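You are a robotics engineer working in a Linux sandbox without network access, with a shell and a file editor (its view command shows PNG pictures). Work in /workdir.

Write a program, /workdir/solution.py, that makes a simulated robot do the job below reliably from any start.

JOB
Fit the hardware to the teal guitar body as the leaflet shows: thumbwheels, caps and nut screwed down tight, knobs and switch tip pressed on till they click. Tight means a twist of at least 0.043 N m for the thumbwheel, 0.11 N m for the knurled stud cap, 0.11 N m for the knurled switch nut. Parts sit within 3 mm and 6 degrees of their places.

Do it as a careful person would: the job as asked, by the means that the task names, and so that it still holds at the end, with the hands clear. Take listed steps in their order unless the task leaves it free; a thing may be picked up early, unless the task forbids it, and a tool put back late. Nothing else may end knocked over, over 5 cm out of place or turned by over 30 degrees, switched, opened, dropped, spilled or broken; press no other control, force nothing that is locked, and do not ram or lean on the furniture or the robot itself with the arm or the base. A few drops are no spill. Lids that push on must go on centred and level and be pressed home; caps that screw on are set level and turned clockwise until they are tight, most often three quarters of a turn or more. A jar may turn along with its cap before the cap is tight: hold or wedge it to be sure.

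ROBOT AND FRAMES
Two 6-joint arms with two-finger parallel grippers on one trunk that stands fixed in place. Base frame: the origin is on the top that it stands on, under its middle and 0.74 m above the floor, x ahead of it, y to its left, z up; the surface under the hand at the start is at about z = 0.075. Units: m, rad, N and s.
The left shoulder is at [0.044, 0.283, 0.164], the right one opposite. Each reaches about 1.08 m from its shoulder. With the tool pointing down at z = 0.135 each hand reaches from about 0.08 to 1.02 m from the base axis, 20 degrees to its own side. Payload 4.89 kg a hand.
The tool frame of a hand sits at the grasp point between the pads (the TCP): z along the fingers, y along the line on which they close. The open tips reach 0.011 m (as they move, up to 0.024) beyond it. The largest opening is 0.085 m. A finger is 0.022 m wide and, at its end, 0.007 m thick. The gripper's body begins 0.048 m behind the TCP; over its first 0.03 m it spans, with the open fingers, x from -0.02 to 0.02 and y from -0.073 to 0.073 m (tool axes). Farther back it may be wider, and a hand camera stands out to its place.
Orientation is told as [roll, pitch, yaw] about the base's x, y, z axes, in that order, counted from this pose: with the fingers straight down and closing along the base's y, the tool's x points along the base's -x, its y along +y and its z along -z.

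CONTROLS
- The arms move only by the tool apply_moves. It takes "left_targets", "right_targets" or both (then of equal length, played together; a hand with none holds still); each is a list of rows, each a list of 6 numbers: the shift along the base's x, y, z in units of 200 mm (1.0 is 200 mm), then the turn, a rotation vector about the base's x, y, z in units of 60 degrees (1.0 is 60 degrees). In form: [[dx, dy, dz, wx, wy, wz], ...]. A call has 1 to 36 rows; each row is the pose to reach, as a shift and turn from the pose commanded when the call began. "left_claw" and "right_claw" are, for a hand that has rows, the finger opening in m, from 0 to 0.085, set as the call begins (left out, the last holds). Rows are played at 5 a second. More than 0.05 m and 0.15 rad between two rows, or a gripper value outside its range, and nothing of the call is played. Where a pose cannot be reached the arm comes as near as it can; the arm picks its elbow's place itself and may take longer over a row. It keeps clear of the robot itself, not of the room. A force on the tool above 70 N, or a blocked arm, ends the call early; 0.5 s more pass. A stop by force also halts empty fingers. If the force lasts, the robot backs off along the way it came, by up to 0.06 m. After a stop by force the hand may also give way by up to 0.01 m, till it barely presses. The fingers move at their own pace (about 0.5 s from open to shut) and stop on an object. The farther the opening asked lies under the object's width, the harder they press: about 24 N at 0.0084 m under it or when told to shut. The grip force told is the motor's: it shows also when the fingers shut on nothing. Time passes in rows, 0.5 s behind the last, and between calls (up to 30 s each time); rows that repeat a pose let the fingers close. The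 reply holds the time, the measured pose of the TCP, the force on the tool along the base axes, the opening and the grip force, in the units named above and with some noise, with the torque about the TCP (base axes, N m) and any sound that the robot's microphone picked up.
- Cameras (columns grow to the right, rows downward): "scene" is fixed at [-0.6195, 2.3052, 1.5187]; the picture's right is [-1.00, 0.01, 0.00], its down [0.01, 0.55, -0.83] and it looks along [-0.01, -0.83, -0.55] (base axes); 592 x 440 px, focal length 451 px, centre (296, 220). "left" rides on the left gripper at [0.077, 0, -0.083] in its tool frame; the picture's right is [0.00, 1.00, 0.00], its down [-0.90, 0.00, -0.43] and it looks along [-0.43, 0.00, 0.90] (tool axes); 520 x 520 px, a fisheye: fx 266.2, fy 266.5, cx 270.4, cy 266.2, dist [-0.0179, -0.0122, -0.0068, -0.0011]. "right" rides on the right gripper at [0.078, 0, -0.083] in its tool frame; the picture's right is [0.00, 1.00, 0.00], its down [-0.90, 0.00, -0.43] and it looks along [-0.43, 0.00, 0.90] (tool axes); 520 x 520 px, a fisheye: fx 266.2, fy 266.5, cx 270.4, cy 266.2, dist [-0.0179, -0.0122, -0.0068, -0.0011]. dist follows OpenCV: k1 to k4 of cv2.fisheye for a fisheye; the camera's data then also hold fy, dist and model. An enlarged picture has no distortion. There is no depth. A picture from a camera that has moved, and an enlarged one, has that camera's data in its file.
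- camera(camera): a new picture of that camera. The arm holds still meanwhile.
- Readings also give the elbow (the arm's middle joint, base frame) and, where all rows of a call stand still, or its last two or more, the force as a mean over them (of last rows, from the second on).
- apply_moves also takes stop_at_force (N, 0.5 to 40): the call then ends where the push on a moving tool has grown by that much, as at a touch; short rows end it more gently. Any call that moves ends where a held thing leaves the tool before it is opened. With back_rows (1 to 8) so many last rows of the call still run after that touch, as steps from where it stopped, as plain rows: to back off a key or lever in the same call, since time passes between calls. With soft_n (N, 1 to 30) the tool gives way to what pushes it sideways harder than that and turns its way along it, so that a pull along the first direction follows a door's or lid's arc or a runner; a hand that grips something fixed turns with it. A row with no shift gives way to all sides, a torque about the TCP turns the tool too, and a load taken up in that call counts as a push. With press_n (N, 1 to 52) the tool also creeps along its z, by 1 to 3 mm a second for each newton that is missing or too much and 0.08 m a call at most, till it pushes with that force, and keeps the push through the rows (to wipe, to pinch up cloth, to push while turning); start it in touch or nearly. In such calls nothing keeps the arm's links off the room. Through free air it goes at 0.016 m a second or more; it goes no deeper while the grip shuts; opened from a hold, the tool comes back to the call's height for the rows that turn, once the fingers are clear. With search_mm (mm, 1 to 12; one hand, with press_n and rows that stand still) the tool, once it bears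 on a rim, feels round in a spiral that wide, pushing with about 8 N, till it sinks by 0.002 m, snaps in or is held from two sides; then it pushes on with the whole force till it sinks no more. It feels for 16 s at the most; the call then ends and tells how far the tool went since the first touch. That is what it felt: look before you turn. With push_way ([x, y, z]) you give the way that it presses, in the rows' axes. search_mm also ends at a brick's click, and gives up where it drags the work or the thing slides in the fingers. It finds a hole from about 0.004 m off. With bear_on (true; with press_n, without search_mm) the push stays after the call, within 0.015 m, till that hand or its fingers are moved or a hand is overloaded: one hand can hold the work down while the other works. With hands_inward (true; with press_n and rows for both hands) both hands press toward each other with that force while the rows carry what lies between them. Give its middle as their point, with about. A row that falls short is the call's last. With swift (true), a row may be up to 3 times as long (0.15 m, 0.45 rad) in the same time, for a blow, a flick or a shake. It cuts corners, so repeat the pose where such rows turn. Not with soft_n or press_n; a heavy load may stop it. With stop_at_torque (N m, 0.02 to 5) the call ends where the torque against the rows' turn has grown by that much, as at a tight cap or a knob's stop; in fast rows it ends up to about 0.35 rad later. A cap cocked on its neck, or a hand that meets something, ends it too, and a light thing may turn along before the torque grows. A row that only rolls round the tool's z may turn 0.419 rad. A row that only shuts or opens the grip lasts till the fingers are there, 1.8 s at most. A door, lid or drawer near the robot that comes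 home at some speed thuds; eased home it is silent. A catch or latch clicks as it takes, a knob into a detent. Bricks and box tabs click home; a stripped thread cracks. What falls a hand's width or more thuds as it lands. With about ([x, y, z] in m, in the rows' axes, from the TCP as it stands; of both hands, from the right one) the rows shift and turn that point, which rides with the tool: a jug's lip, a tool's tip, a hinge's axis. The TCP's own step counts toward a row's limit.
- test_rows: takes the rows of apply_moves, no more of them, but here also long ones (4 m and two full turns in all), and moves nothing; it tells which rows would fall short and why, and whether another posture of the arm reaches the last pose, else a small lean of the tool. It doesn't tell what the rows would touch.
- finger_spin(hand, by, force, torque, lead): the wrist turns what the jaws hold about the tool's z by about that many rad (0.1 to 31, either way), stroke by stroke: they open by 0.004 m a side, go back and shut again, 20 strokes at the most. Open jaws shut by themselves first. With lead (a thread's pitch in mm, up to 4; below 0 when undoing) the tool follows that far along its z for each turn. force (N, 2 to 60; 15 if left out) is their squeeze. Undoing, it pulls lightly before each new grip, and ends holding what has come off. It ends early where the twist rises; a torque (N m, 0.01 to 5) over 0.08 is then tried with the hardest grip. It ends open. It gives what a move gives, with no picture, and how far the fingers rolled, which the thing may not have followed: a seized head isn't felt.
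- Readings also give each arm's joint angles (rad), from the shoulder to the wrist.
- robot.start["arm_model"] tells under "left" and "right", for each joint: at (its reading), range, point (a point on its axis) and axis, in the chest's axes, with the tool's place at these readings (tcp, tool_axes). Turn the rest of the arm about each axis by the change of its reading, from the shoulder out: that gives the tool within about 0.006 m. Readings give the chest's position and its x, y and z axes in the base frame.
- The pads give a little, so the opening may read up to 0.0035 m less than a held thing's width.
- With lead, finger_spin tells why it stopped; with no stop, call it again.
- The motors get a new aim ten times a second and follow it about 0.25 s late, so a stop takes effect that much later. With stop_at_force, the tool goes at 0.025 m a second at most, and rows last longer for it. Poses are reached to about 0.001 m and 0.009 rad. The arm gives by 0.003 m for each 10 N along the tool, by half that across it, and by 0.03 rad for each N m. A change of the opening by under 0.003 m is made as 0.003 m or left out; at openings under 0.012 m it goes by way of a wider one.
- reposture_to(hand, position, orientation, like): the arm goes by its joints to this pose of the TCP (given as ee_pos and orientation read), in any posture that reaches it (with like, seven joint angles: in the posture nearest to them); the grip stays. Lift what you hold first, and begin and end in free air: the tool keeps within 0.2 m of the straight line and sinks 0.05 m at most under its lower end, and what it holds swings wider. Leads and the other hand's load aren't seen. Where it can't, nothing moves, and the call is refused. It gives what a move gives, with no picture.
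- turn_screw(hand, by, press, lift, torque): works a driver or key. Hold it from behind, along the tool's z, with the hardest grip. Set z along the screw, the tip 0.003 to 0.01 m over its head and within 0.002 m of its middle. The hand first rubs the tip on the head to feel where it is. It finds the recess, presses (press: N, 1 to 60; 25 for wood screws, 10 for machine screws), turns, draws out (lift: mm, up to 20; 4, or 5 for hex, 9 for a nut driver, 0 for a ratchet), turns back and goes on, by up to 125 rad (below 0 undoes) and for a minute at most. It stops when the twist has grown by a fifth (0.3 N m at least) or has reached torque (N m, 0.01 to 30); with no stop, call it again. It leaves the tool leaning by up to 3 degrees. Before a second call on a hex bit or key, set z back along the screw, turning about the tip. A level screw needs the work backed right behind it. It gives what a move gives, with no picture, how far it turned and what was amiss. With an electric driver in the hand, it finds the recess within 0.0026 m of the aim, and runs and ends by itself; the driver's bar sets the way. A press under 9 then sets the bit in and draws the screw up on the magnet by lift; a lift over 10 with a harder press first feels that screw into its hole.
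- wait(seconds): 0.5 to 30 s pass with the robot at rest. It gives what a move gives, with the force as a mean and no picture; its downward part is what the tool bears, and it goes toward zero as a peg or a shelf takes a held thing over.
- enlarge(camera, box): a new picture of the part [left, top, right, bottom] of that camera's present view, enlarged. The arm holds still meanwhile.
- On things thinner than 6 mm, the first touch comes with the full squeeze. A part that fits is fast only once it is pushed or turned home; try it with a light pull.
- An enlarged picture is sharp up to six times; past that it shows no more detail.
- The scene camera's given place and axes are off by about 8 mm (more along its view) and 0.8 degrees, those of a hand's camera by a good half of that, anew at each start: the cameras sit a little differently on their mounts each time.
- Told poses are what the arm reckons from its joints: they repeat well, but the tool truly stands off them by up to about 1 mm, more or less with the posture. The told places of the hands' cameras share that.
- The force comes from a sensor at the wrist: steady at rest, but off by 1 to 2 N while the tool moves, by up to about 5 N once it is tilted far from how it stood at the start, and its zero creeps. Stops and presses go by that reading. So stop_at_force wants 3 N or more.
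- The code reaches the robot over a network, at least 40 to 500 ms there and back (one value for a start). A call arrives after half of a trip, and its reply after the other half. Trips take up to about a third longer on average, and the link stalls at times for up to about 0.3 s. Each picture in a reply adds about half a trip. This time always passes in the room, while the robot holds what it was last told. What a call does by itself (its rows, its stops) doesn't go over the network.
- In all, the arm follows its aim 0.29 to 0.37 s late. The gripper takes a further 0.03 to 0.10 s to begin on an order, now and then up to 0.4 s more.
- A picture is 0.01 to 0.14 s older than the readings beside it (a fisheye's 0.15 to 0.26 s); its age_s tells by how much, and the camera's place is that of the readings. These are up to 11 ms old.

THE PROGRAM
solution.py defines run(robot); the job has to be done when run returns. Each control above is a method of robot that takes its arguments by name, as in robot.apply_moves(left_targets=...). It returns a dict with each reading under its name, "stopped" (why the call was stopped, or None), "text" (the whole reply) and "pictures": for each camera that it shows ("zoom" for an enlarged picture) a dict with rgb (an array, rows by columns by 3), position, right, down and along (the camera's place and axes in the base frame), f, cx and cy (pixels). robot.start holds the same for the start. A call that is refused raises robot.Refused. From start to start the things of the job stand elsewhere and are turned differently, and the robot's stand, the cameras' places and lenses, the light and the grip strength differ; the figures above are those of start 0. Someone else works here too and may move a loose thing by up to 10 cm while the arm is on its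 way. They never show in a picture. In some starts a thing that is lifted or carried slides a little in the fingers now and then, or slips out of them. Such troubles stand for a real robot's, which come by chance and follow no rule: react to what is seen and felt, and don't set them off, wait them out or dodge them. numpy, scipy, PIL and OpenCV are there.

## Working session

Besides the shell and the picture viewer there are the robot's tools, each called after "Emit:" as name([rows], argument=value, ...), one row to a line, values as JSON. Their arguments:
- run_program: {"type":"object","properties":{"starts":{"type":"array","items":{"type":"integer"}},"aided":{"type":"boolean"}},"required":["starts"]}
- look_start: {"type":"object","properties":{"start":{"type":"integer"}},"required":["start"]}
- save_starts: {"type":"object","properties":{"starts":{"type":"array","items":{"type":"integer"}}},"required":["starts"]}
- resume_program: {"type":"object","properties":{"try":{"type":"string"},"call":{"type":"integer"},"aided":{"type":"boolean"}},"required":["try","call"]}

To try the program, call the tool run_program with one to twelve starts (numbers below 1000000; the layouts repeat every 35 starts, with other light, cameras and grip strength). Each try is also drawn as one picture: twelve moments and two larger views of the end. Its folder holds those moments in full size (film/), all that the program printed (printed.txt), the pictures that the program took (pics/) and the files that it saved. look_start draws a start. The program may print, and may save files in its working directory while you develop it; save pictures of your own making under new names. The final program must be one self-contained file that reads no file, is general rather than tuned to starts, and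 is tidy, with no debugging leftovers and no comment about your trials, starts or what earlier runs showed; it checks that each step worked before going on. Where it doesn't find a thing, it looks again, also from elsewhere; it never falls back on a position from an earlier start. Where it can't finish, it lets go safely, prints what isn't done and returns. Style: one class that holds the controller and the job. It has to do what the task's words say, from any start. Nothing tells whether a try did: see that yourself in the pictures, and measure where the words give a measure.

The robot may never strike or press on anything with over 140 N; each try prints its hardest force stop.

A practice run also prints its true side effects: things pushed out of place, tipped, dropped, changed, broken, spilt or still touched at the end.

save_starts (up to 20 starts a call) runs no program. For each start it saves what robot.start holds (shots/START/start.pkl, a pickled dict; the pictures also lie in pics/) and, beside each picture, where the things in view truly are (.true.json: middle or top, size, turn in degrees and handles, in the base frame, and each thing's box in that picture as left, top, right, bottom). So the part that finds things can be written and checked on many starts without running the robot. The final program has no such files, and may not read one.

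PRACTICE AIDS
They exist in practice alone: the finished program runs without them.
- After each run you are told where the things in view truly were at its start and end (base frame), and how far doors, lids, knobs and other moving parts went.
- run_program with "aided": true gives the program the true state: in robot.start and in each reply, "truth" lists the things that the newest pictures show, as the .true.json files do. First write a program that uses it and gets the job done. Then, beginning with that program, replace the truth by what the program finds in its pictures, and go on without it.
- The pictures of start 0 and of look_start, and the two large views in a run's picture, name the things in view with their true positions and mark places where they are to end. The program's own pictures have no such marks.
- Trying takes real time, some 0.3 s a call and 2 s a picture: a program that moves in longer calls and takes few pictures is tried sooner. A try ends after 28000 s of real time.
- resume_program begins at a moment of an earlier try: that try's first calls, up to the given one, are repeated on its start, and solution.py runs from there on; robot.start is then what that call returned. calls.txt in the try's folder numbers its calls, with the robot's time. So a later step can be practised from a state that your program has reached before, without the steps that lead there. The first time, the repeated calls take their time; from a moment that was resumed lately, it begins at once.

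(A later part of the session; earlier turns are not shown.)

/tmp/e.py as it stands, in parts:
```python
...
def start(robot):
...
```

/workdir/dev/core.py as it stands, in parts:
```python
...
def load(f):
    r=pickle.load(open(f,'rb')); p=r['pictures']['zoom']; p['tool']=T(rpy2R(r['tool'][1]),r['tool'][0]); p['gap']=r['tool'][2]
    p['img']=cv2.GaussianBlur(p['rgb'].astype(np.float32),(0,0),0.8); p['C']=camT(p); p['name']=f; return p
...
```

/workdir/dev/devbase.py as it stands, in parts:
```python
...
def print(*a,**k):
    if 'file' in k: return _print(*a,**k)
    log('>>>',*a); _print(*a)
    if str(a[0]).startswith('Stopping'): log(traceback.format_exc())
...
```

Emit:
run_program(starts=[20,21,22,23])

```text
start 20: the program ran to its end; ended at 4581 s after 2751 calls; force stops 0; side effects: none; picture: runs/035_start20/film.png
truly, at the start (base frame, m): black pickup middle [0.187, 0.935, 0.013], turned 99.0 degrees; pickup ring middle [0.545, 0.976, 0.004], turned 121.0 degrees; silver pickup middle [0.581, 0.828, 0.013], turned -119.0 degrees; pickup ring middle [0.323, 0.948, 0.004], turned 141.0 degrees; saddle bridge middle [0.394, 0.841, 0.007], turned -110.0 degrees; tailpiece middle [0.251, 0.803, 0.008], turned 5.0 degrees; round switch plate middle [0.507, 0.246, 0.018], turned -90.0 degrees; thumbwheel middle [0.567, 0.246, 0.02], turned -90.0 degrees; knurled stud cap middle [0.254, 0.508, 0.006], turned 157.0 degrees; thumbwheel middle [0.567, 0.186, 0.02], turned -90.0 degrees; knurled stud cap middle [0.208, 0.384, 0.006], turned -38.0 degrees; knurled switch nut middle [0.507, 0.186, 0.02], turned -90.0 degrees; switch tip middle [0.466, 0.302, 0.005], turned -167.0 degrees; gold control knob middle [0.397, 0.265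, 0.008], turned 89.0 degrees; gold control knob middle [0.291, 0.244, 0.008], turned -130.0 degrees; black control knob middle [0.365, 0.185, 0.008], turned 145.0 degrees
truly, at the end (base frame, m): black pickup middle [0.448, 0.47, 0.043], turned 91.0 degrees; pickup ring middle [0.545, 0.976, 0.004], turned 121.0 degrees; silver pickup middle [0.447, 0.563, 0.043], turned -89.0 degrees; pickup ring middle [0.448, 0.563, 0.046], turned 91.0 degrees; saddle bridge middle [0.446, 0.614, 0.058], turned -88.0 degrees; tailpiece middle [0.444, 0.664, 0.052], turned -88.0 degrees; round switch plate middle [0.507, 0.246, 0.018], turned -90.0 degrees; thumbwheel middle [0.483, 0.614, 0.049], turned -45.0 degrees; knurled stud cap middle [0.404, 0.663, 0.061], turned 158.0 degrees; thumbwheel middle [0.409, 0.613, 0.049], turned -19.0 degrees; knurled stud cap middle [0.486, 0.664, 0.061], turned 10.0 degrees; knurled switch nut middle [0.507, 0.186, 0.02], turned -90.0 degrees; switch tip middle [0.466, 0.302, 0.005], turned -167.0 degrees; gold control knob middle [0.397, 0.265, 0.008], turned 89.0 degrees; gold control knob middle [0.291, 0.244, 0.008], turned -130.0 degrees; black control knob middle [0.365, 0.185, 0.008], turned 145.0 degrees
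Trying again: the pickup ring is not where it was seen.
Trying again: the pickup ring is not where it was seen.
Trying again: the pickup ring is not where it was seen.
Trying again: the pickup ring is not where it was seen.
Trying again: there is no room for the fingers round the pickup ring.
Trying again: there is no room for the fingers round the pickup ring.
Trying again: the pickup ring is not where it was seen.
Trying again: the pickup ring is not where it was seen.
Trying again: the pickup ring is not where it was seen.
Trying again: there is no room for the fingers round the pickup ring.
Trying again: there is no room for the fingers round the pickup ring.
Trying again: the pickup ring is not where it was seen.
Trying again: the pickup ring is not where it was seen.
Trying again: the pickup ring is not where it was seen.
Trying again: the pickup ring is not where it was seen.
Trying again: the pickup ring is not where it was seen.
Trying again: the pickup ring is not where it was seen.
Stopping: the pickup ring could not be fitted.
Not done: pickup ring, switch plate, switch nut, switch tip, gold knob, gold knob, black knob, black knob.

start 21: the program ran to its end; ended at 2273 s after 847 calls; force stops 0; side effects: none; picture: runs/035_start21/film.png
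truly, at the start (base frame, m): black pickup middle [0.536, 0.319, 0.013], turned -96.0 degrees; pickup ring middle [0.178, 0.122, 0.004], turned 116.0 degrees; silver pickup middle [0.442, 0.373, 0.013], turned 176.0 degrees; pickup ring middle [0.236, 0.286, 0.004], turned -167.0 degrees; saddle bridge middle [0.194, 0.424, 0.007], turned 69.0 degrees; tailpiece middle [0.458, 0.482, 0.008], turned -54.0 degrees; round switch plate middle [0.504, -0.225, 0.018], turned -100.0 degrees; thumbwheel middle [0.563, -0.235, 0.02], turned -100.0 degrees; knurled stud cap middle [0.413, -0.226, 0.006], turned -139.0 degrees; thumbwheel middle [0.553, -0.294, 0.02], turned -100.0 degrees; knurled stud cap middle [0.18, -0.307, 0.006], turned -162.0 degrees; knurled switch nut middle [0.494, -0.284, 0.02], turned -100.0 degrees; switch tip middle [0.258, -0.152, 0.005], turned 45.0 degrees; gold control knob middle [0.53, -0.365, 0.008], turned -101.0 degrees; gold control knob middle [0.283, -0.282, 0.008], turned -27.0 degrees; black control knob middle [0.417, -0.298, 0.008], turned 126.0 degrees
truly, at the end (base frame, m): black pickup middle [0.448, -0.029, 0.043], turned -90.0 degrees; pickup ring middle [0.448, 0.065, 0.046], turned 89.0 degrees; silver pickup middle [0.448, 0.065, 0.043], turned 90.0 degrees; pickup ring middle [0.448, -0.029, 0.046], turned -91.0 degrees; saddle bridge middle [0.447, 0.115, 0.058], turned 90.0 degrees; tailpiece middle [0.447, 0.165, 0.052], turned -90.0 degrees; round switch plate middle [0.53, -0.09, 0.043], turned 36.0 degrees; thumbwheel middle [0.41, 0.115, 0.049], turned -56.0 degrees; knurled stud cap middle [0.406, 0.165, 0.061], turned -126.0 degrees; thumbwheel middle [0.484, 0.115, 0.049], turned -59.0 degrees; knurled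 stud cap middle [0.488, 0.165, 0.061], turned -154.0 degrees; knurled switch nut middle [0.53, -0.09, 0.047], turned -86.0 degrees; switch tip middle [0.53, -0.09, 0.063], turned 129.0 degrees; gold control knob middle [0.357, 0.079, 0.053], turned 31.0 degrees; gold control knob middle [0.329, 0.127, 0.053], turned 24.0 degrees; black control knob middle [0.351, 0.175, 0.053], turned 179.0 degrees
All parts are fitted.

start 22: the program ran to its end; ended at 2623 s after 1063 calls; force stops 0; side effects: none; picture: runs/035_start22/film.png
truly, at the start (base frame, m): black pickup middle [0.572, 0.451, 0.013], turned 91.0 degrees; pickup ring middle [0.349, 0.34, 0.004], turned -63.0 degrees; silver pickup middle [0.477, 0.35, 0.013], turned -152.0 degrees; pickup ring middle [0.224, 0.062, 0.004], turned 96.0 degrees; saddle bridge middle [0.217, 0.29, 0.007], turned -177.0 degrees; tailpiece middle [0.412, 0.478, 0.008], turned -34.0 degrees; round switch plate middle [0.51, -0.216, 0.018], turned -100.0 degrees; thumbwheel middle [0.569, -0.227, 0.02], turned -100.0 degrees; thumbwheel middle [0.559, -0.286, 0.02], turned -100.0 degrees; knurled stud cap middle [0.306, -0.201, 0.006], turned -18.0 degrees; knurled switch nut middle [0.5, -0.275, 0.02], turned -100.0 degrees; switch tip middle [0.419, -0.236, 0.005], turned 53.0 degrees; gold control knob middle [0.255, -0.241, 0.008], turned 44.0 degrees; gold control knob middle [0.237, -0.059, 0.008], turned -171.0 degrees; black control knob middle [0.371, -0.297, 0.008], turned 73.0 degrees; guitar body leaflet middle [0.731, 0.074, 0.208], turned -90.0 degrees
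truly, at the end (base frame, m): black pickup middle [0.449, -0.029, 0.043], turned 91.0 degrees; pickup ring middle [0.45, -0.029, 0.046], turned -89.0 degrees; silver pickup middle [0.447, 0.064, 0.043], turned -89.0 degrees; pickup ring middle [0.448, 0.064, 0.046], turned 91.0 degrees; saddle bridge middle [0.446, 0.114, 0.058], turned -89.0 degrees; tailpiece middle [0.444, 0.164, 0.052], turned -89.0 degrees; round switch plate middle [0.532, -0.09, 0.043], turned -169.0 degrees; thumbwheel middle [0.483, 0.115, 0.049], turned -56.0 degrees; knurled stud cap middle [0.485, 0.165, 0.061], turned -27.0 degrees; thumbwheel middle [0.409, 0.113, 0.049], turned -50.0 degrees; knurled stud cap middle [0.404, 0.163, 0.061], turned -3.0 degrees; knurled switch nut middle [0.532, -0.09, 0.047], turned -83.0 degrees; switch tip middle [0.532, -0.09, 0.063], turned 139.0 degrees; gold control knob middle [0.356, 0.076, 0.053], turned 79.0 degrees; gold control knob middle [0.327, 0.124, 0.053], turned -155.0 degrees; black control knob middle [0.375, 0.219, 0.053], turned 126.0 degrees
Trying again: the tailpiece does not go onto its site.
Trying again: the tailpiece has to be taken anew.
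Trying again: the tailpiece slipped out of the fingers.
Trying again: the tailpiece is not where it was seen.
Trying again: the left arm did not get where it was sent.
Trying again: the left arm did not get where it was sent.
Trying again: the left arm did not get where it was sent.
Trying again: the left arm did not get where it was sent.
Trying again: the tailpiece slipped out of the fingers.
Trying again: the gold knob slipped out of the fingers.
All parts are fitted.

start 23: the program ran to its end; ended at 2185 s after 791 calls; force stops 0; side effects: none; picture: runs/035_start23/film.png
truly, at the start (base frame, m): black pickup middle [0.49, 0.364, 0.013], turned -99.0 degrees; pickup ring middle [0.199, 0.137, 0.004], turned -40.0 degrees; silver pickup middle [0.58, 0.466, 0.013], turned -108.0 degrees; pickup ring middle [0.464, 0.471, 0.004], turned -124.0 degrees; saddle bridge middle [0.299, 0.406, 0.007], turned 69.0 degrees; tailpiece middle [0.245, 0.467, 0.008], turned -98.0 degrees; round switch plate middle [0.509, -0.221, 0.018], turned -83.0 degrees; thumbwheel middle [0.568, -0.214, 0.02], turned -83.0 degrees; knurled stud cap middle [0.359, -0.352, 0.006], turned 179.0 degrees; thumbwheel middle [0.575, -0.273, 0.02], turned -83.0 degrees; knurled stud cap middle [0.41, -0.333, 0.006], turned 163.0 degrees; knurled switch nut middle [0.516, -0.28, 0.02], turned -83.0 degrees; switch tip middle [0.448, -0.283, 0.005], turned 138.0 degrees; gold control knob middle [0.31, -0.22, 0.008], turned -101.0 degrees; gold control knob middle [0.241, -0.11, 0.008], turned -87.0 degrees; black control knob middle [0.246, -0.061, 0.008], turned 47.0 degrees
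truly, at the end (base frame, m): black pickup middle [0.448, -0.03, 0.043], turned -89.0 degrees; pickup ring middle [0.448, -0.031, 0.046], turned -89.0 degrees; silver pickup middle [0.447, 0.064, 0.043], turned -89.0 degrees; pickup ring middle [0.447, 0.064, 0.046], turned -89.0 degrees; saddle bridge middle [0.446, 0.113, 0.058], turned 91.0 degrees; tailpiece middle [0.446, 0.164, 0.052], turned -89.0 degrees; round switch plate middle [0.531, -0.091, 0.043], turned -62.0 degrees; thumbwheel middle [0.41, 0.113, 0.049], turned -29.0 degrees; knurled stud cap middle [0.405, 0.163, 0.061], turned -53.0 degrees; thumbwheel middle [0.484, 0.114, 0.049], turned -29.0 degrees; knurled stud cap middle [0.487, 0.164, 0.061], turned -112.0 degrees; knurled switch nut middle [0.531, -0.091, 0.047], turned -65.0 degrees; switch tip middle [0.531, -0.091, 0.063], turned -175.0 degrees; gold control knob middle [0.357, 0.077, 0.053], turned -73.0 degrees; gold control knob middle [0.328, 0.124, 0.053], turned -72.0 degrees; black control knob middle [0.35, 0.172, 0.053], turned 65.0 degrees
All parts are fitted.
```

View /workdir/runs/035_start20/film.png

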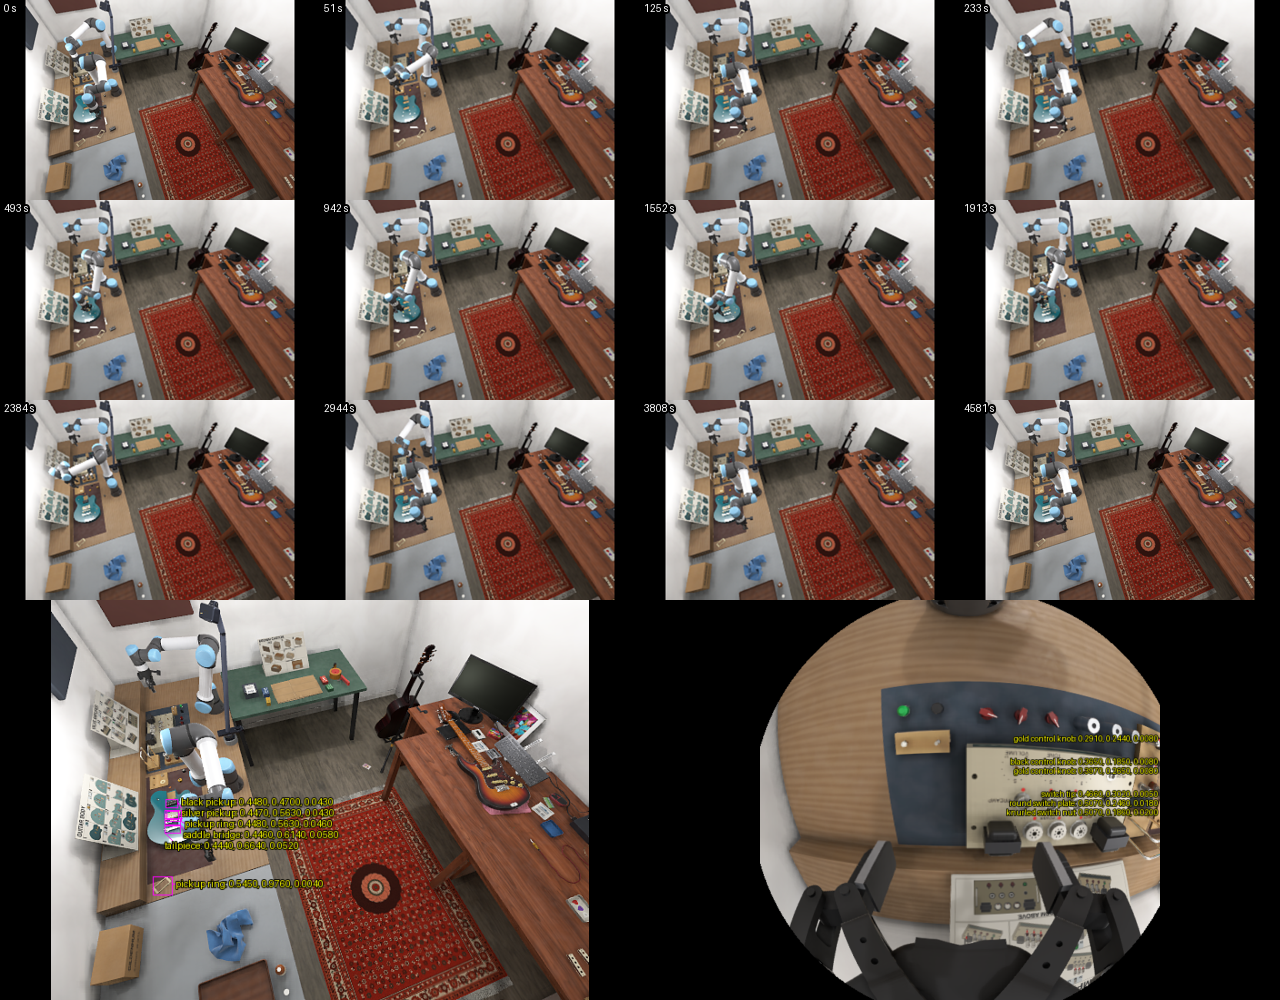

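```bash
cd /workdir && ls runs/035_start20 && ls runs/035_start20/pics | head -30 && head -50 runs/035_start20/calls.txt | cut -c1-200
```

```text
calls.txt
film
film.png
pics
printed.txt
solution.py
000_left.json
000_left.png
000_right.json
000_right.png
000_scene.json
000_scene.png
007_zoom.json
007_zoom.png
008_zoom.json
008_zoom.png
009_zoom.json
009_zoom.png
017_zoom.json
017_zoom.png
018_zoom.json
018_zoom.png
020_zoom.json
020_zoom.png
028_zoom.json
028_zoom.png
033_zoom.json
033_zoom.png
037_zoom.json
037_zoom.png
042_zoom.json
042_zoom.png
047_zoom.json
047_zoom.png
051_zoom.json
051_zoom.png
1 3.9 s apply_moves
2 7.9 s apply_moves
3 8.0 s test_rows
4 10.3 s apply_moves
5 11.6 s apply_moves
6 11.7 s enlarge
7 12.3 s enlarge
8 12.4 s enlarge
9 12.6 s test_rows
10 14.9 s apply_moves
11 16.2 s apply_moves
12 16.3 s test_rows
13 18.3 s apply_moves
14 19.6 s apply_moves
15 19.7 s enlarge
16 20.2 s enlarge
17 20.4 s enlarge
18 20.6 s test_rows
19 22.5 s apply_moves
20 23.8 s apply_moves
21 23.9 s test_rows
22 26.3 s apply_moves
23 27.6 s apply_moves
24 27.7 s enlarge
25 27.9 s test_rows
26 30.0 s apply_moves
27 31.3 s apply_moves
28 31.4 s enlarge
29 31.6 s test_rows
30 34.3 s apply_moves
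31 35.7 s apply_moves
32 35.7 s enlarge
33 35.9 s test_rows
34 38.0 s apply_moves
35 39.4 s apply_moves
36 39.5 s enlarge
37 39.6 s test_rows
38 42.3 s apply_moves
39 43.7 s apply_moves
40 43.8 s enlarge
41 43.9 s test_rows
42 46.1 s apply_moves
43 47.4 s apply_moves
44 47.5 s enlarge
45 47.6 s test_rows
46 50.6 s apply_moves
47 51.9 s apply_moves
48 52.0 s test_rows
49 54.0 s apply_moves
50 55.3 s apply_moves
```

```bash
cd /workdir && cat src/30_vision.py
```

```text
# ------------------------------------------------------------------------------------ vision
# A view is an enlarged picture with its pinhole data and its camera's pose in the base frame.

def project(view, points):
    local = carry(inverse(view.pose), points)
    return local[..., :2] / np.maximum(local[..., 2:], 1e-4) * view.f + view.centre


def sample(image, pixels):
    pixels = pixels.astype(np.float32)
    return cv2.remap(image, pixels[..., 0], pixels[..., 1], cv2.INTER_LINEAR, borderMode=cv2.BORDER_REPLICATE)


def in_picture(view, pixels):
    """Which pixels lie in the picture and are not covered by the gripper."""
    inside = ((pixels > 3) & (pixels < np.array(view.clear.shape[::-1]) - 4)).all(axis=-1)
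    spots = np.where(inside[..., None], pixels, 0).astype(int)
    return inside & view.clear[spots[..., 1], spots[..., 0]]


def cover(view, points):
    """Marks what a convex solid hides in a view."""
    covered = np.zeros(view.clear.shape, np.uint8)
    cv2.fillConvexPoly(covered, cv2.convexHull(project(view, points).clip(-2e4, 2e4).astype(np.int32)), 1)
    view.clear &= covered == 0


def trace(view, pose, edges):
    """Pixels and picture normals of a model's samples."""
    pixels = project(view, carry(pose, edges[:, :3]))
    along = project(view, carry(pose, edges[:, :3] + 1e-4 * edges[:, 3:])) - pixels
    along /= np.linalg.norm(along, axis=1, keepdims=True) + 1e-12
    return pixels, along[:, ::-1] * [-1, 1]


def nearest_edges(view, pixels, normals, reach):
    """For each sample, the offset along its normal of the likeliest edge, and its contrast."""
    steps = np.arange(-reach - 1.5, reach + 1.6, 0.5)
    probes = pixels[:, None] + steps[:, None] * normals[:, None]
    along = (normals[:, ::-1] * [-1, 1])[:, None]
    profile = sum(sample(view.image, probes + k * along) for k in (-1.5, 0, 1.5)) / 3
    slope = np.linalg.norm(profile[:, 2:] - profile[:, :-2], axis=2)
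    before, here, after = slope[:, :-2], slope[:, 1:-1], slope[:, 2:]
    peaks = np.where((here >= before) & (here >= after), here, 0)
    steps = steps[2:-2]
    best = (peaks / (peaks + 8) * np.exp(-(steps / reach) ** 2)).argmax(axis=1)
    at = np.arange(len(best)), best
    bend = np.minimum(before[at] - 2 * here[at] + after[at], -1e-6)
    return steps[best] + 0.25 * np.clip((before[at] - after[at]) / bend, -2, 2), peaks[at]


def magnification(view, pose):
    """Pixels to the metre at a pose."""
    return view.f / carry(inverse(view.pose), pose[:3, 3])[2]


def refine(views, model, pose, slack, reaches=(1.5, 1.0, 0.7, 0.5, 0.45)):
    """Moves a model onto the pictures' edges.

    slack: how far the pose may be off along (mm) and about (rad) its own axes; reaches: the search
    width of each round, in mm. Returns the pose and the share of samples that lie on an edge.
    """
    slack, change = np.array(slack, float), np.zeros(6)

    def moved(amount):
        return pose @ frame(amount[:3] * slack[:3] * MM, turn(*amount[3:] * slack[3:]))

    for reach in reaches:
        now, found = moved(change), []
        for view in views:
            edges = model(carry(inverse(now), view.pose[:3, 3]))
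            pixels, normals = trace(view, now, edges)
            seen = in_picture(view, pixels)
            if seen.sum() < 4:
                continue
            edges, pixels, normals = edges[seen], pixels[seen], normals[seen]
            per_mm = MM * magnification(view, now @ frame(edges[:, :3].mean(axis=0)))
            width = max(2.0, reach * per_mm)
            offsets, contrast = nearest_edges(view, pixels, normals, width)
            shifts = [project(view, carry(moved(change + 1e-3 * axis), edges[:, :3])) - pixels for axis in np.eye(6)]
            limits = max(0.8, width / 3), max(1.0, 0.25 * per_mm, 0.55 * reach * per_mm)
            found.append(np.column_stack([np.einsum("kni,ni->nk", shifts, normals) * 1e3, offsets, contrast,
                                          np.tile(limits, (len(edges), 1))]))
        if not found:
            return pose, 0.0
        rows, (offsets, contrast, scale, tolerance) = np.vstack(found)[:, :6], np.vstack(found)[:, 6:].T
        trust = np.where(contrast > 3, contrast / (contrast + 8), 0)
        shift = np.zeros(6)
        for power in (1, 1, 1, 2, 2, 2):
            weight = trust / (1 + ((offsets - rows @ shift) / scale) ** 2) ** power / scale ** 2
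            shift = np.linalg.solve(rows.T @ (rows * weight[:, None]) + np.eye(6), rows.T @ (weight * offsets) - change)
        change += shift
        hits = (np.abs(offsets - rows @ shift) < tolerance) & (contrast > 3)
    return moved(change), float(hits.mean())


def best_fit(views, model, poses, *options):
    """Refines each of the poses and returns the one that fits best, with its share."""
    return max((refine(views, model, pose, *options) for pose in poses), key=lambda fit: fit[1])


def edge_field(image, softness):
    """Edge directions as complex numbers of doubled angle, of length near 1 on clear edges."""
    gx, gy = (cv2.Sobel(image, cv2.CV_32F, dx, 1 - dx) / 8 for dx in (1, 0))
    xx, yy, xy = (gx * gx).sum(axis=2), (gy * gy).sum(axis=2), (gx * gy).sum(axis=2)
    return ((xx - yy + 2j * xy) / (xx + yy + softness ** 2)).astype(np.complex64)


def shifted_onto_edges(view, model, pose, reach):
    """The pose, shifted across the picture by about reach metres at most, that lays a model best on edges."""
    edges = model(carry(inverse(pose), view.pose[:3, 3]))
    scale = magnification(view, pose @ frame(edges[:, :3].mean(axis=0)))
    reach = int(reach * scale) + 1
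    pixels, normals = trace(view, pose, edges)
    field = np.pad(edge_field(view.image, 6) * view.clear, 2 * reach + 1)
    height, width = view.clear.shape
    score = np.zeros((2 * reach + 1, 2 * reach + 1))
    for (u, v), (nx, ny) in zip(np.round(pixels).astype(int), normals):
        if -reach <= u < width + reach and -reach <= v < height + reach:
            patch = field[v + reach + 1:v + 3 * reach + 2, u + reach + 1:u + 3 * reach + 2]
            score += (patch * (nx - 1j * ny) ** 2).real
    row, column = np.unravel_index(cv2.GaussianBlur(score, (0, 0), 1.0).argmax(), score.shape)
    return frame(view.pose[:3, :2] @ (np.array([column, row]) - reach) / scale) @ pose


def slid_onto_edges(view, model, pose, reach):
    """As shifted_onto_edges, but the pose keeps its height."""
    shifted = shifted_onto_edges(view, model, pose, reach)
    ray = shifted[:3, 3] - view.pose[:3, 3]
    return frame(ray * (pose[2, 3] - shifted[2, 3]) / ray[2]) @ shifted


def top_view(view, level, low, high, cell):
    """The picture as a map of a level plane, rows along y, with where it shows the plane."""
    x, y = np.meshgrid(np.arange(low[0], high[0], cell), np.arange(low[1], high[1], cell))
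    points = np.dstack([x, y, np.full_like(x, level)])
    pixels = project(view, points)
    shrink = cell * view.f * view.pose[2, 2] / (level - view.pose[2, 3])
    image = cv2.GaussianBlur(view.image, (0, 0), shrink / 2.5) if shrink > 2 else view.image
    return sample(image, pixels), in_picture(view, pixels)


def footprint(view, level):
    """The corners, low and high, of the part of a level plane that a view shows."""
    corners = np.array([(u, v) for u in (0, view.clear.shape[1]) for v in (0, view.clear.shape[0])])
    rays = np.column_stack([(corners - view.centre) / view.f, np.ones(4)]) @ view.pose[:3, :3].T
    spots = view.pose[:2, 3] + rays[:, :2] * (view.pose[2, 3] - level) / np.maximum(-rays[:, 2:], 0.7)
    return spots.min(axis=0), spots.max(axis=0)


def edge_map(views, level, cell):
    """The edge field of a level plane, pieced together from views, and the place of its first cell."""
    corners = np.array([footprint(view, level) for view in views])
    low, high, total, count = corners.min(axis=(0, 1)), corners.max(axis=(0, 1)), 0, 0
    for view in views:
        image, shown = top_view(view, level, low, high, cell)
        shown = cv2.erode(shown.astype(np.float32), None)
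        total, count = total + edge_field(image, 5) * shown, count + shown
    field = total / np.maximum(count, 1)
    return cv2.GaussianBlur(field.real, (0, 0), 0.7) + 1j * cv2.GaussianBlur(field.imag, (0, 0), 0.7), low


def matches(views, edges, ground, yaws, cell, count):
    """The best places for a flat model that stands on the ground level, as (score, pose)."""
    field, low = edge_map(views, ground + edges[:, 2].mean(), cell)
    radius = int(np.abs(edges[:, :2]).max() / cell) + 2
    size = [fft.next_fast_len(length + radius) for length in field.shape]
    spectrum = fft.fft2(field, size)
    best, best_yaw = np.full(field.shape, -1.0), np.zeros(field.shape)
    for yaw in yaws:
        spots = (edges[:, 0] + 1j * edges[:, 1]) * np.exp(1j * yaw) / cell
        stencil = np.zeros(size, np.complex64)
        np.add.at(stencil, (np.round(spots.imag).astype(int), np.round(spots.real).astype(int)),
                  -((edges[:, 3] + 1j * edges[:, 4]) * np.exp(1j * yaw)) ** 2 / len(edges))
        score = fft.ifft2(spectrum * fft.fft2(stencil).conj()).real[:field.shape[0], :field.shape[1]]
        best_yaw[score > best] = yaw
        best = np.maximum(best, score)
    found = []
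    for _ in range(count):
        row, column = np.unravel_index(best.argmax(), best.shape)
        found.append((best[row, column], flat(low[0] + column * cell, low[1] + row * cell, ground,
                                              best_yaw[row, column])))
        cv2.circle(best, (int(column), int(row)), int(12 * MM / cell), -1, -1)
    return found


def colours(view, pose, points):
    """The red, green and blue at these points of a thing."""
    return sample(view.image, project(view, carry(pose, points[:, :3]))[None])[0]


def shows_teal(view, shape, pose):
    """Whether the body's colour shows where a long part's top would be, so that no part is there."""
    if not shape.whole or shape.rest == "askew":
        return False
    framed = shape.name == "pickup ring" and shape.rest != "lying"
    face = box(np.linspace(-0.3, 0.3, 4), (-0.445, 0.445) if framed else np.linspace(-0.3, 0.3, 7), (1,))
    red, green, _ = colours(view, pose, face * (shape.width, shape.length, shape.height)).T
    return np.mean(red < 0.88 * green - 8) > 0.33


def has_its_colour(view, shape, pose):
    """Whether a match has the colours that tell its part from others of a like outline."""
    eye, height = carry(inverse(pose), view.pose[:3, 3]), shape.height / MM
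    if shape.name in PICKUPS and shape.rest != "lying":
        poles = colours(view, pose, box((-9, 9), range(-25, 26, 10), (height,)) * MM)
        casing = colours(view, pose, box((0,), range(-25, 26, 5), (height,)) * MM)
        contrast = np.median(poles[:, 2]) - np.median(casing[:, 2])
        return (contrast > 0) == (shape.name == "black pickup") if shape.rest == "upright" else abs(contrast) < 35
    if shape.name in ("gold knob", "black knob"):
        top, flank, ground = (colours(view, pose, patch) for patch in (
            arc(0, 0, 16, 9.5, 24), near_rim(9, 12.2, eye, 12, 0.9), arc(0, 0, 16, 18, 24)))
        in_sight = [top, flank] if np.hypot(*eye[:2]) > 0.27 * eye[2] else [top]
        if max(np.median(patch @ (1, 0, -1)) for patch in in_sight) > 47:
            return shape.name == "gold knob"
        warmth = [patch @ (1, 0, -1) / (patch @ (1, 0, 1) + 1) for patch in (top, ground)]
        return shape.name == "black knob" and np.percentile(abs(warmth[0] - warmth[1]), 60) > 0.075
    if shape.name == "switch tip":
        patches = arc(0, 0, 0.85 * height, 3.8, 12), near_rim(0.5 * height, 4, eye, 8, 0.9)
        return any(red - blue > max(70, 0.42 * red) and (green < 0.72 * red or red > 245)
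                   for red, green, blue in (np.median(colours(view, pose, patch), axis=0) for patch in patches))
    return True


def candidates(view, shape, ground):
    """The things of this shape that seem to stand on a level, best first."""
    yaws = [0.0] if shape.round else np.radians(np.arange(0, 180, 10 if shape.length < 0.04 else 4))
    return [Record(shape=shape, pose=pose, score=score, leaning=False)
            for score, pose in matches([view], shape.plan, ground, yaws, (0.7 if shape.length < 0.04 else 1) * MM, 8)
            if score > shape.least and has_its_colour(view, shape, pose) and not shows_teal(view, shape, pose)]


def close_fit(view, shape, pose):
    """The pose near this one in which a shape fits a close view best, and how well it fits."""
    yaws = [0] if shape.round else range(0, 360, 20) if shape.rest == "lying" else range(-6, 7, 2)
    poses = [slid_onto_edges(view, shape.edges, pose @ flat(0, along, 0, np.radians(yaw)), 7 * MM)
             for yaw in yaws for along in ((0, -0.01, 0.01) if shape.edges is pickup_edges else (0,))]
    pose, quality = best_fit([view], shape.edges, poses, level_slack(shape, 2), (1.5, 1.0, 0.7, 0.7))
    return pose, quality * has_its_colour(view, shape, pose)


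def whole_fit(view, shape, pose, leaning, either_way):
    """Fits a long part's whole model near a pose, either level or leaning, and if asked, turned about as well.

    Returns the pose, the share of the model that lies on edges, and how much speaks for it.
    """
    middle, poses = frame(UP * shape.height / 2), []
    turns = ((-0.25, 0, 0.25), (-0.45, 0, 0.45), (-0.1, 0.1)) if leaning else ((0,), (0,), np.linspace(-0.2, 0.2, 9))
    for pitch, roll, yaw in box(*turns):
        lift = 0.35 * (abs(pitch) * shape.length + abs(roll) * shape.width)
        poses += [pose @ flat(0, 0, lift, yaw + half) @ middle @ frame(axes=turn(pitch, roll)) @ inverse(middle)
                  for half in (0, np.pi)[:1 + (either_way and shape.rest not in ("upright", "flipped"))]]
    poses = [slid_onto_edges(view, shape.whole, each, 0.012) for each in poses]
    slack = (3, 3, 5, 0.15, 0.25, 0.08) if leaning else level_slack(shape, 2)
    pose, share = best_fit([view], shape.whole, poses, slack, (2.5, 2, 1.5, 1.2, 1.2))
    pixels = project(view, carry(pose, shape.whole(carry(inverse(pose), view.pose[:3, 3]))[:, :3]))
    extent = len(np.unique(pixels[in_picture(view, pixels)] // (0.8 * MM * magnification(view, pose)), axis=0))
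    return pose, share, (share - 0.55) * extent


def how_it_rests(view, shapes, thing, ground):
    """Which of a fallen part's shapes a close view shows: that shape, its pose, its share, and whether it leans.

    The pose leaves out any roll, as the fingers undo that when they close.
    """
    level_pose = flat(*thing.pose[:2, 3], ground, heading(thing.pose))
    fits = [(shape, leaning, *whole_fit(view, shape, level_pose, leaning, thing.leaning or shape is not thing.shape))
            for shape in shapes for leaning in {False, thing.leaning and shape.rest != "askew"}]
    shape, leaning, pose, share, _ = max(fits, key=lambda fit: 0.8 * fit[4] - 8 if fit[1] else fit[4])
    share *= has_its_colour(view, shape, pose) or leaning and shape.rest != "upright"
    share *= not shows_teal(view, shape, pose)
    axes = turn(z=np.arctan2(-pose[0, 1], pose[1, 1])) @ turn(x=np.arcsin(pose[2, 1]) * leaning)
    foot = carry(pose, UP * shape.height / 2) - axes @ UP * shape.height / 2
    foot[2] = max(foot[2], ground - shape.grip + 0.5 * MM) if leaning else ground
    return shape, frame(foot, axes), share, leaning


def distinct(things, wanted):
    """The likeliest of these things that do not overlap, as many of each name as are wanted."""
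    def rank(thing):
        shape, margin = thing.shape, thing.score - thing.shape.least
        plainly_upright = shape.length > 0.04 and shape.rest == "upright" and margin > 0.12
        return min(int(shape.length / 0.02), 2), plainly_upright, margin

    chosen, wanted = [], Counter(wanted)
    for thing in sorted(things, key=rank, reverse=True):
        taken = (plot(other.pose, other.shape) for other in chosen)
        if wanted[thing.shape.name] > 0 and all(outside(each, spot(thing.pose)) > 0.4 * thing.shape.width
                                                for each in taken):
            chosen.append(thing)
            wanted[thing.shape.name] -= 1
    return chosen


def shelf_front(views, beyond):
    """The x of the long straight edges, on the bench and at the shelf's top, that lie beyond the body."""
    profile = 0
    for view in views:
        for level in (0, SHELF_TOP):
            image, shown = top_view(view, level, (beyond, -0.5), (beyond + 0.3, 0.7), MM)
            profile = profile + (edge_field(image, 5).real * cv2.erode(shown.astype(np.uint8), None)).sum(axis=0)
    return beyond + cv2.GaussianBlur(profile[None], (0, 0), 1.5).argmax() * MM


def kit_corner(views, shelf, right_of):
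    """The near left corner of the bluish mat under the amplifier kit, or None where there is none."""
    low, cell, total, count = np.array([0.17, right_of - 0.5]), 4 * MM, 0, 0
    for view in views:
        image, shown = top_view(view, 0, low, (shelf, right_of), cell)
        total, count = total + shown * (image[..., 2] + 1) / (image[..., 0] + 1), count + shown
    blueness = total / np.maximum(count, 1)
    blue = (blueness > 1.4 * np.percentile(blueness[count > 0], 25)).astype(np.uint8)
    _, labels, blobs, _ = cv2.connectedComponentsWithStats(cv2.morphologyEx(blue, cv2.MORPH_OPEN, np.ones((2, 2))))
    wide = blobs[:, cv2.CC_STAT_WIDTH] * cell > 0.1
    rows, columns = np.nonzero(wide[labels] & (labels > 0))
    if len(rows) == 0:
        return None
    edge = np.median([rows[columns == column].max() for column in np.unique(columns)])
    return low + cell * np.array([columns[rows <= edge].min(), edge])
```

```bash
cd /workdir && ls shots | tr '\n' ' '; python3 - <<'E'
import json,glob,pickle,numpy as np
for s in range(0,20):
    fs=glob.glob(f'shots/{s}/pics/*.true.json')+glob.glob(f'shots/{s}/*.true.json')
    if not fs: continue
    th={}
    for f in fs:
        d=json.load(open(f))
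        d=d if isinstance(d,list) else d.get('things',d)
        for t in d:
            p=t.get('middle') or t.get('top')
            th[(t['name'],tuple(np.round(p,3)))]=t
    b=[(k,t.get('turn',t.get('turned'))) for k,t in th.items() if 'body' in k[0] and 'leaflet' not in k[0]]
    l=np.array([k[1] for k in th if any(w in k[0] for w in('pickup','knob','cap','bridge','tailp','tip','wheel'))])
    st=pickle.load(open(f'shots/{s}/start.pkl','rb'))
    print(s,b,'y',l[:,1].min(),l[:,1].max(),'x',l[:,0].min(),l[:,0].max(),st['left_ee_pos'],st['right_ee_pos'])
E
cat runs/035_start20/pics/000_left.json | head -c 600
```

```text
0 1 10 11 12 13 14 15 16 17 18 19 2 3 35 36 37 38 4 5 6 7 70 71 8 9 {"position": [0.1314, 0.914, 0.438], "right": [-0.0011, 1.0, 0.0007], "down": [0.903, 0.0007, 0.4296], "along": [0.4296, 0.0012, -0.903], "f": 266.2, "cx": 270.4, "cy": 266.2, "fy": 266.5, "dist": [-0.0179, -0.0122, -0.0068, -0.0011], "model": "fisheye", "age_s": 0.189}Traceback (most recent call last):
  File "<stdin>", line 11, in <module>
    return _wrapfunc(a, 'round', decimals=decimals, out=out)
    return _wrapit(obj, method, *args, **kwds)
    result = getattr(arr, method)(*args, **kwds)
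TypeError: unsupported operand type(s) for *: 'NoneType' and 'float'
```

View /workdir/runs/035_start22/film.png

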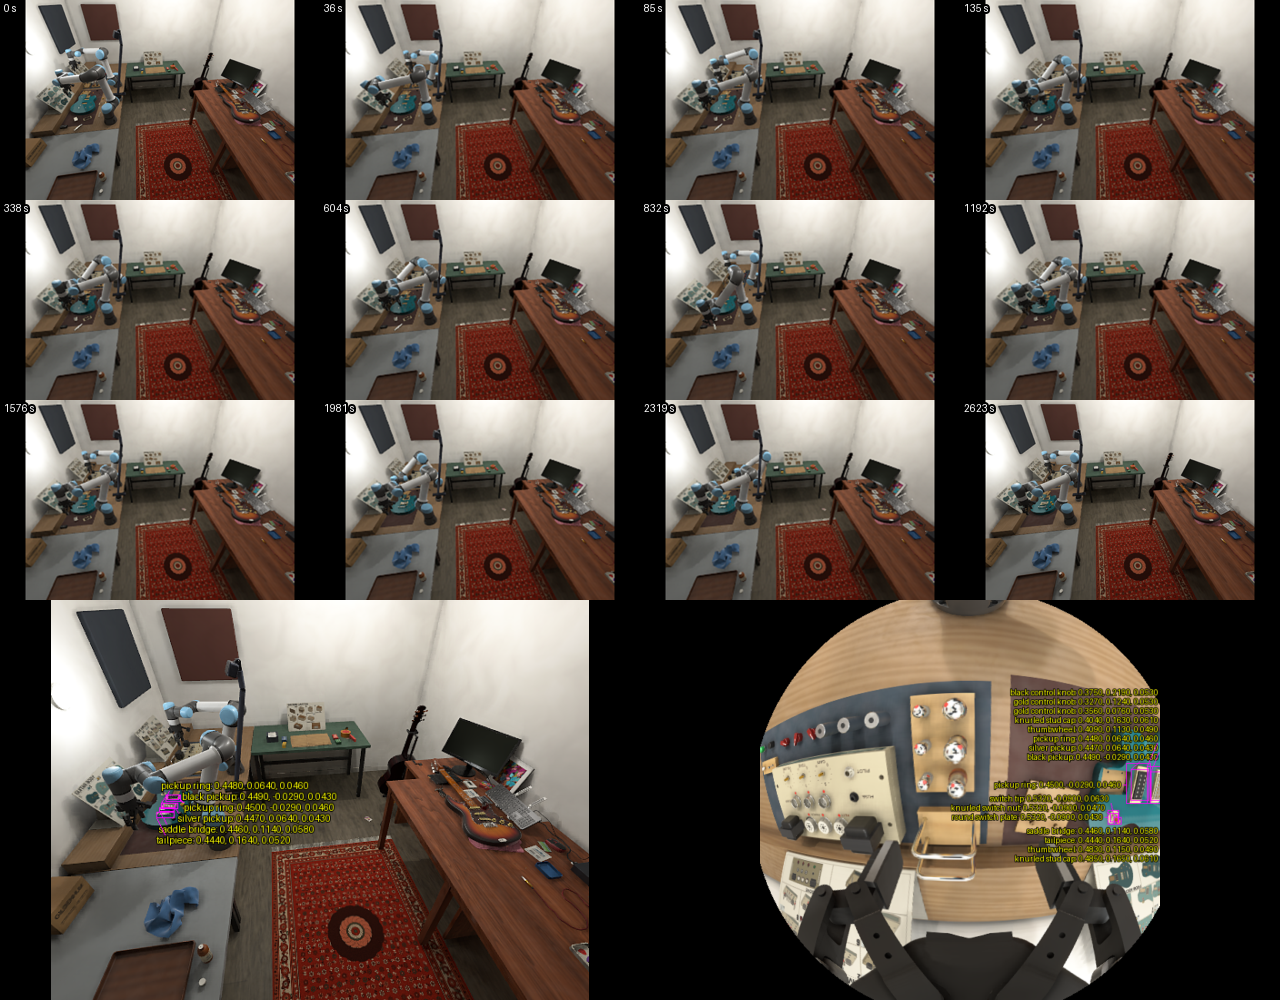

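```bash
cd /workdir && python3 - <<'E'
import json,glob,pickle,numpy as np
for s in range(0,20):
    fs=glob.glob(f'shots/{s}/pics/*.true.json')+glob.glob(f'shots/{s}/*.true.json')
    if not fs: continue
    th={}
    for f in fs:
        d=json.load(open(f))
        d=d if isinstance(d,list) else d.get('things',d)
        for t in d:
            p=t.get('middle') or t.get('top')
            if p is None: continue
            th[(t['name'],tuple(np.round(p,3).tolist()))]=t
    b=[(k[1],t.get('turn',t.get('turned'))) for k,t in th.items() if 'guitar body' in k[0] and 'leaflet' not in k[0]]
    l=np.array([k[1] for k in th if any(w in k[0] for w in('pickup','control knob','stud cap','bridge','tailp','switch tip','thumbwheel'))])
    st=pickle.load(open(f'shots/{s}/start.pkl','rb'))
    print(s,b,'y',l[:,1].min(),l[:,1].max(),'x',l[:,0].min(),l[:,0].max(),np.round(st['left_ee_pos'],2),np.round(st['right_ee_pos'],2))
E
for s in 20 21 22 23; do python3 -c "
import json
print($s,[json.load(open('/workdir/runs/035_start$s/pics/000_%s.json'%h))['position'] for h in ('left','right','scene')])"; done; grep -n "BENCH_DEPTH\|STATIONS" src/*.py
```

```text
20 [[0.1314, 0.914, 0.438], [0.3057, 0.0675, 0.3743], [-0.1501, 1.6936, 1.5541]]
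21 [[0.4716, 0.1153, 0.3509], [0.4758, -0.2994, 0.4321], [-0.5361, 2.2716, 1.5576]]
22 [[0.4744, 0.1059, 0.3358], [0.5554, -0.4478, 0.4009], [-0.3546, 1.6139, 1.1725]]
23 [[0.4988, 0.236, 0.4045], [0.4253, -0.2507, 0.3738], [-1.2011, 1.4981, 1.1627]]
src/20_parts.py:117:SHELF_TOP, BENCH_DEPTH = 0.075, 0.655
src/50_control.py:5:STATIONS = {"left": (0.64, 0.39, 0.14), "right": (-0.36, -0.11)}
src/60_find.py:12:            for y in STATIONS[hand] * 2:
src/60_find.py:40:            views += [view for y in STATIONS[hand] for view in self.scan(hand, y + shift)]
src/60_find.py:86:        on_bench = 0 < self.shelf - where.real < BENCH_DEPTH and abs(where.imag - self.body[1, 3]) < 0.62 and all(Traceback (most recent call last):
  File "<stdin>", line 16, in <module>
IndexError: too many indices for array: array is 1-dimensional, but 2 were indexed
```

```bash
cd /workdir && awk '{print $2,$4}' runs/035_start22/calls.txt | awk '$1>330 && $1<720' | awk '{if($2!=p){if(p!="")printf "%s@%d x%d; ",p,t,n; p=$2;t=$1;n=0} n++} END{print ""}' | sed 's/apply_moves/mv/g; s/test_rows/tr/g; s/enlarge/EN/g' | fold -w 200; cat runs/035_start22/printed.txt | head -30
```

```text
mv@330 x4; finger_spin@350 x1; mv@351 x2; EN@353 x1; mv@355 x3; tr@365 x1; mv@369 x2; EN@371 x1; tr@371 x1; mv@373 x3; EN@377 x1; mv@379 x2; tr@381 x1; mv@385 x2; EN@386 x2; mv@388 x2; EN@393 x1; mv@3
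94 x2; tr@397 x1; mv@399 x7; finger_spin@475 x1; mv@476 x2; EN@478 x1; mv@480 x5; finger_spin@559 x1; mv@561 x2; EN@563 x1; mv@565 x5; finger_spin@604 x1; mv@605 x2; EN@607 x1; mv@609 x5; finger_spin@
634 x1; mv@636 x2; EN@638 x1; mv@640 x3; tr@648 x1; mv@653 x3; tr@657 x1; mv@660 x2; EN@662 x1; tr@662 x1; mv@664 x3; EN@669 x1; mv@671 x2; tr@673 x1; mv@676 x2; EN@678 x2; mv@680 x4; tr@693 x1; mv@69
5 x2; EN@696 x1; tr@697 x1; mv@700 x6; tr@712 x1; mv@714 x2; EN@715 x1; tr@716 x1; 
Trying again: the tailpiece does not go onto its site.
Trying again: the tailpiece has to be taken anew.
Trying again: the tailpiece slipped out of the fingers.
Trying again: the tailpiece is not where it was seen.
Trying again: the left arm did not get where it was sent.
Trying again: the left arm did not get where it was sent.
Trying again: the left arm did not get where it was sent.
Trying again: the left arm did not get where it was sent.
Trying again: the tailpiece slipped out of the fingers.
Trying again: the gold knob slipped out of the fingers.
All parts are fitted.
```

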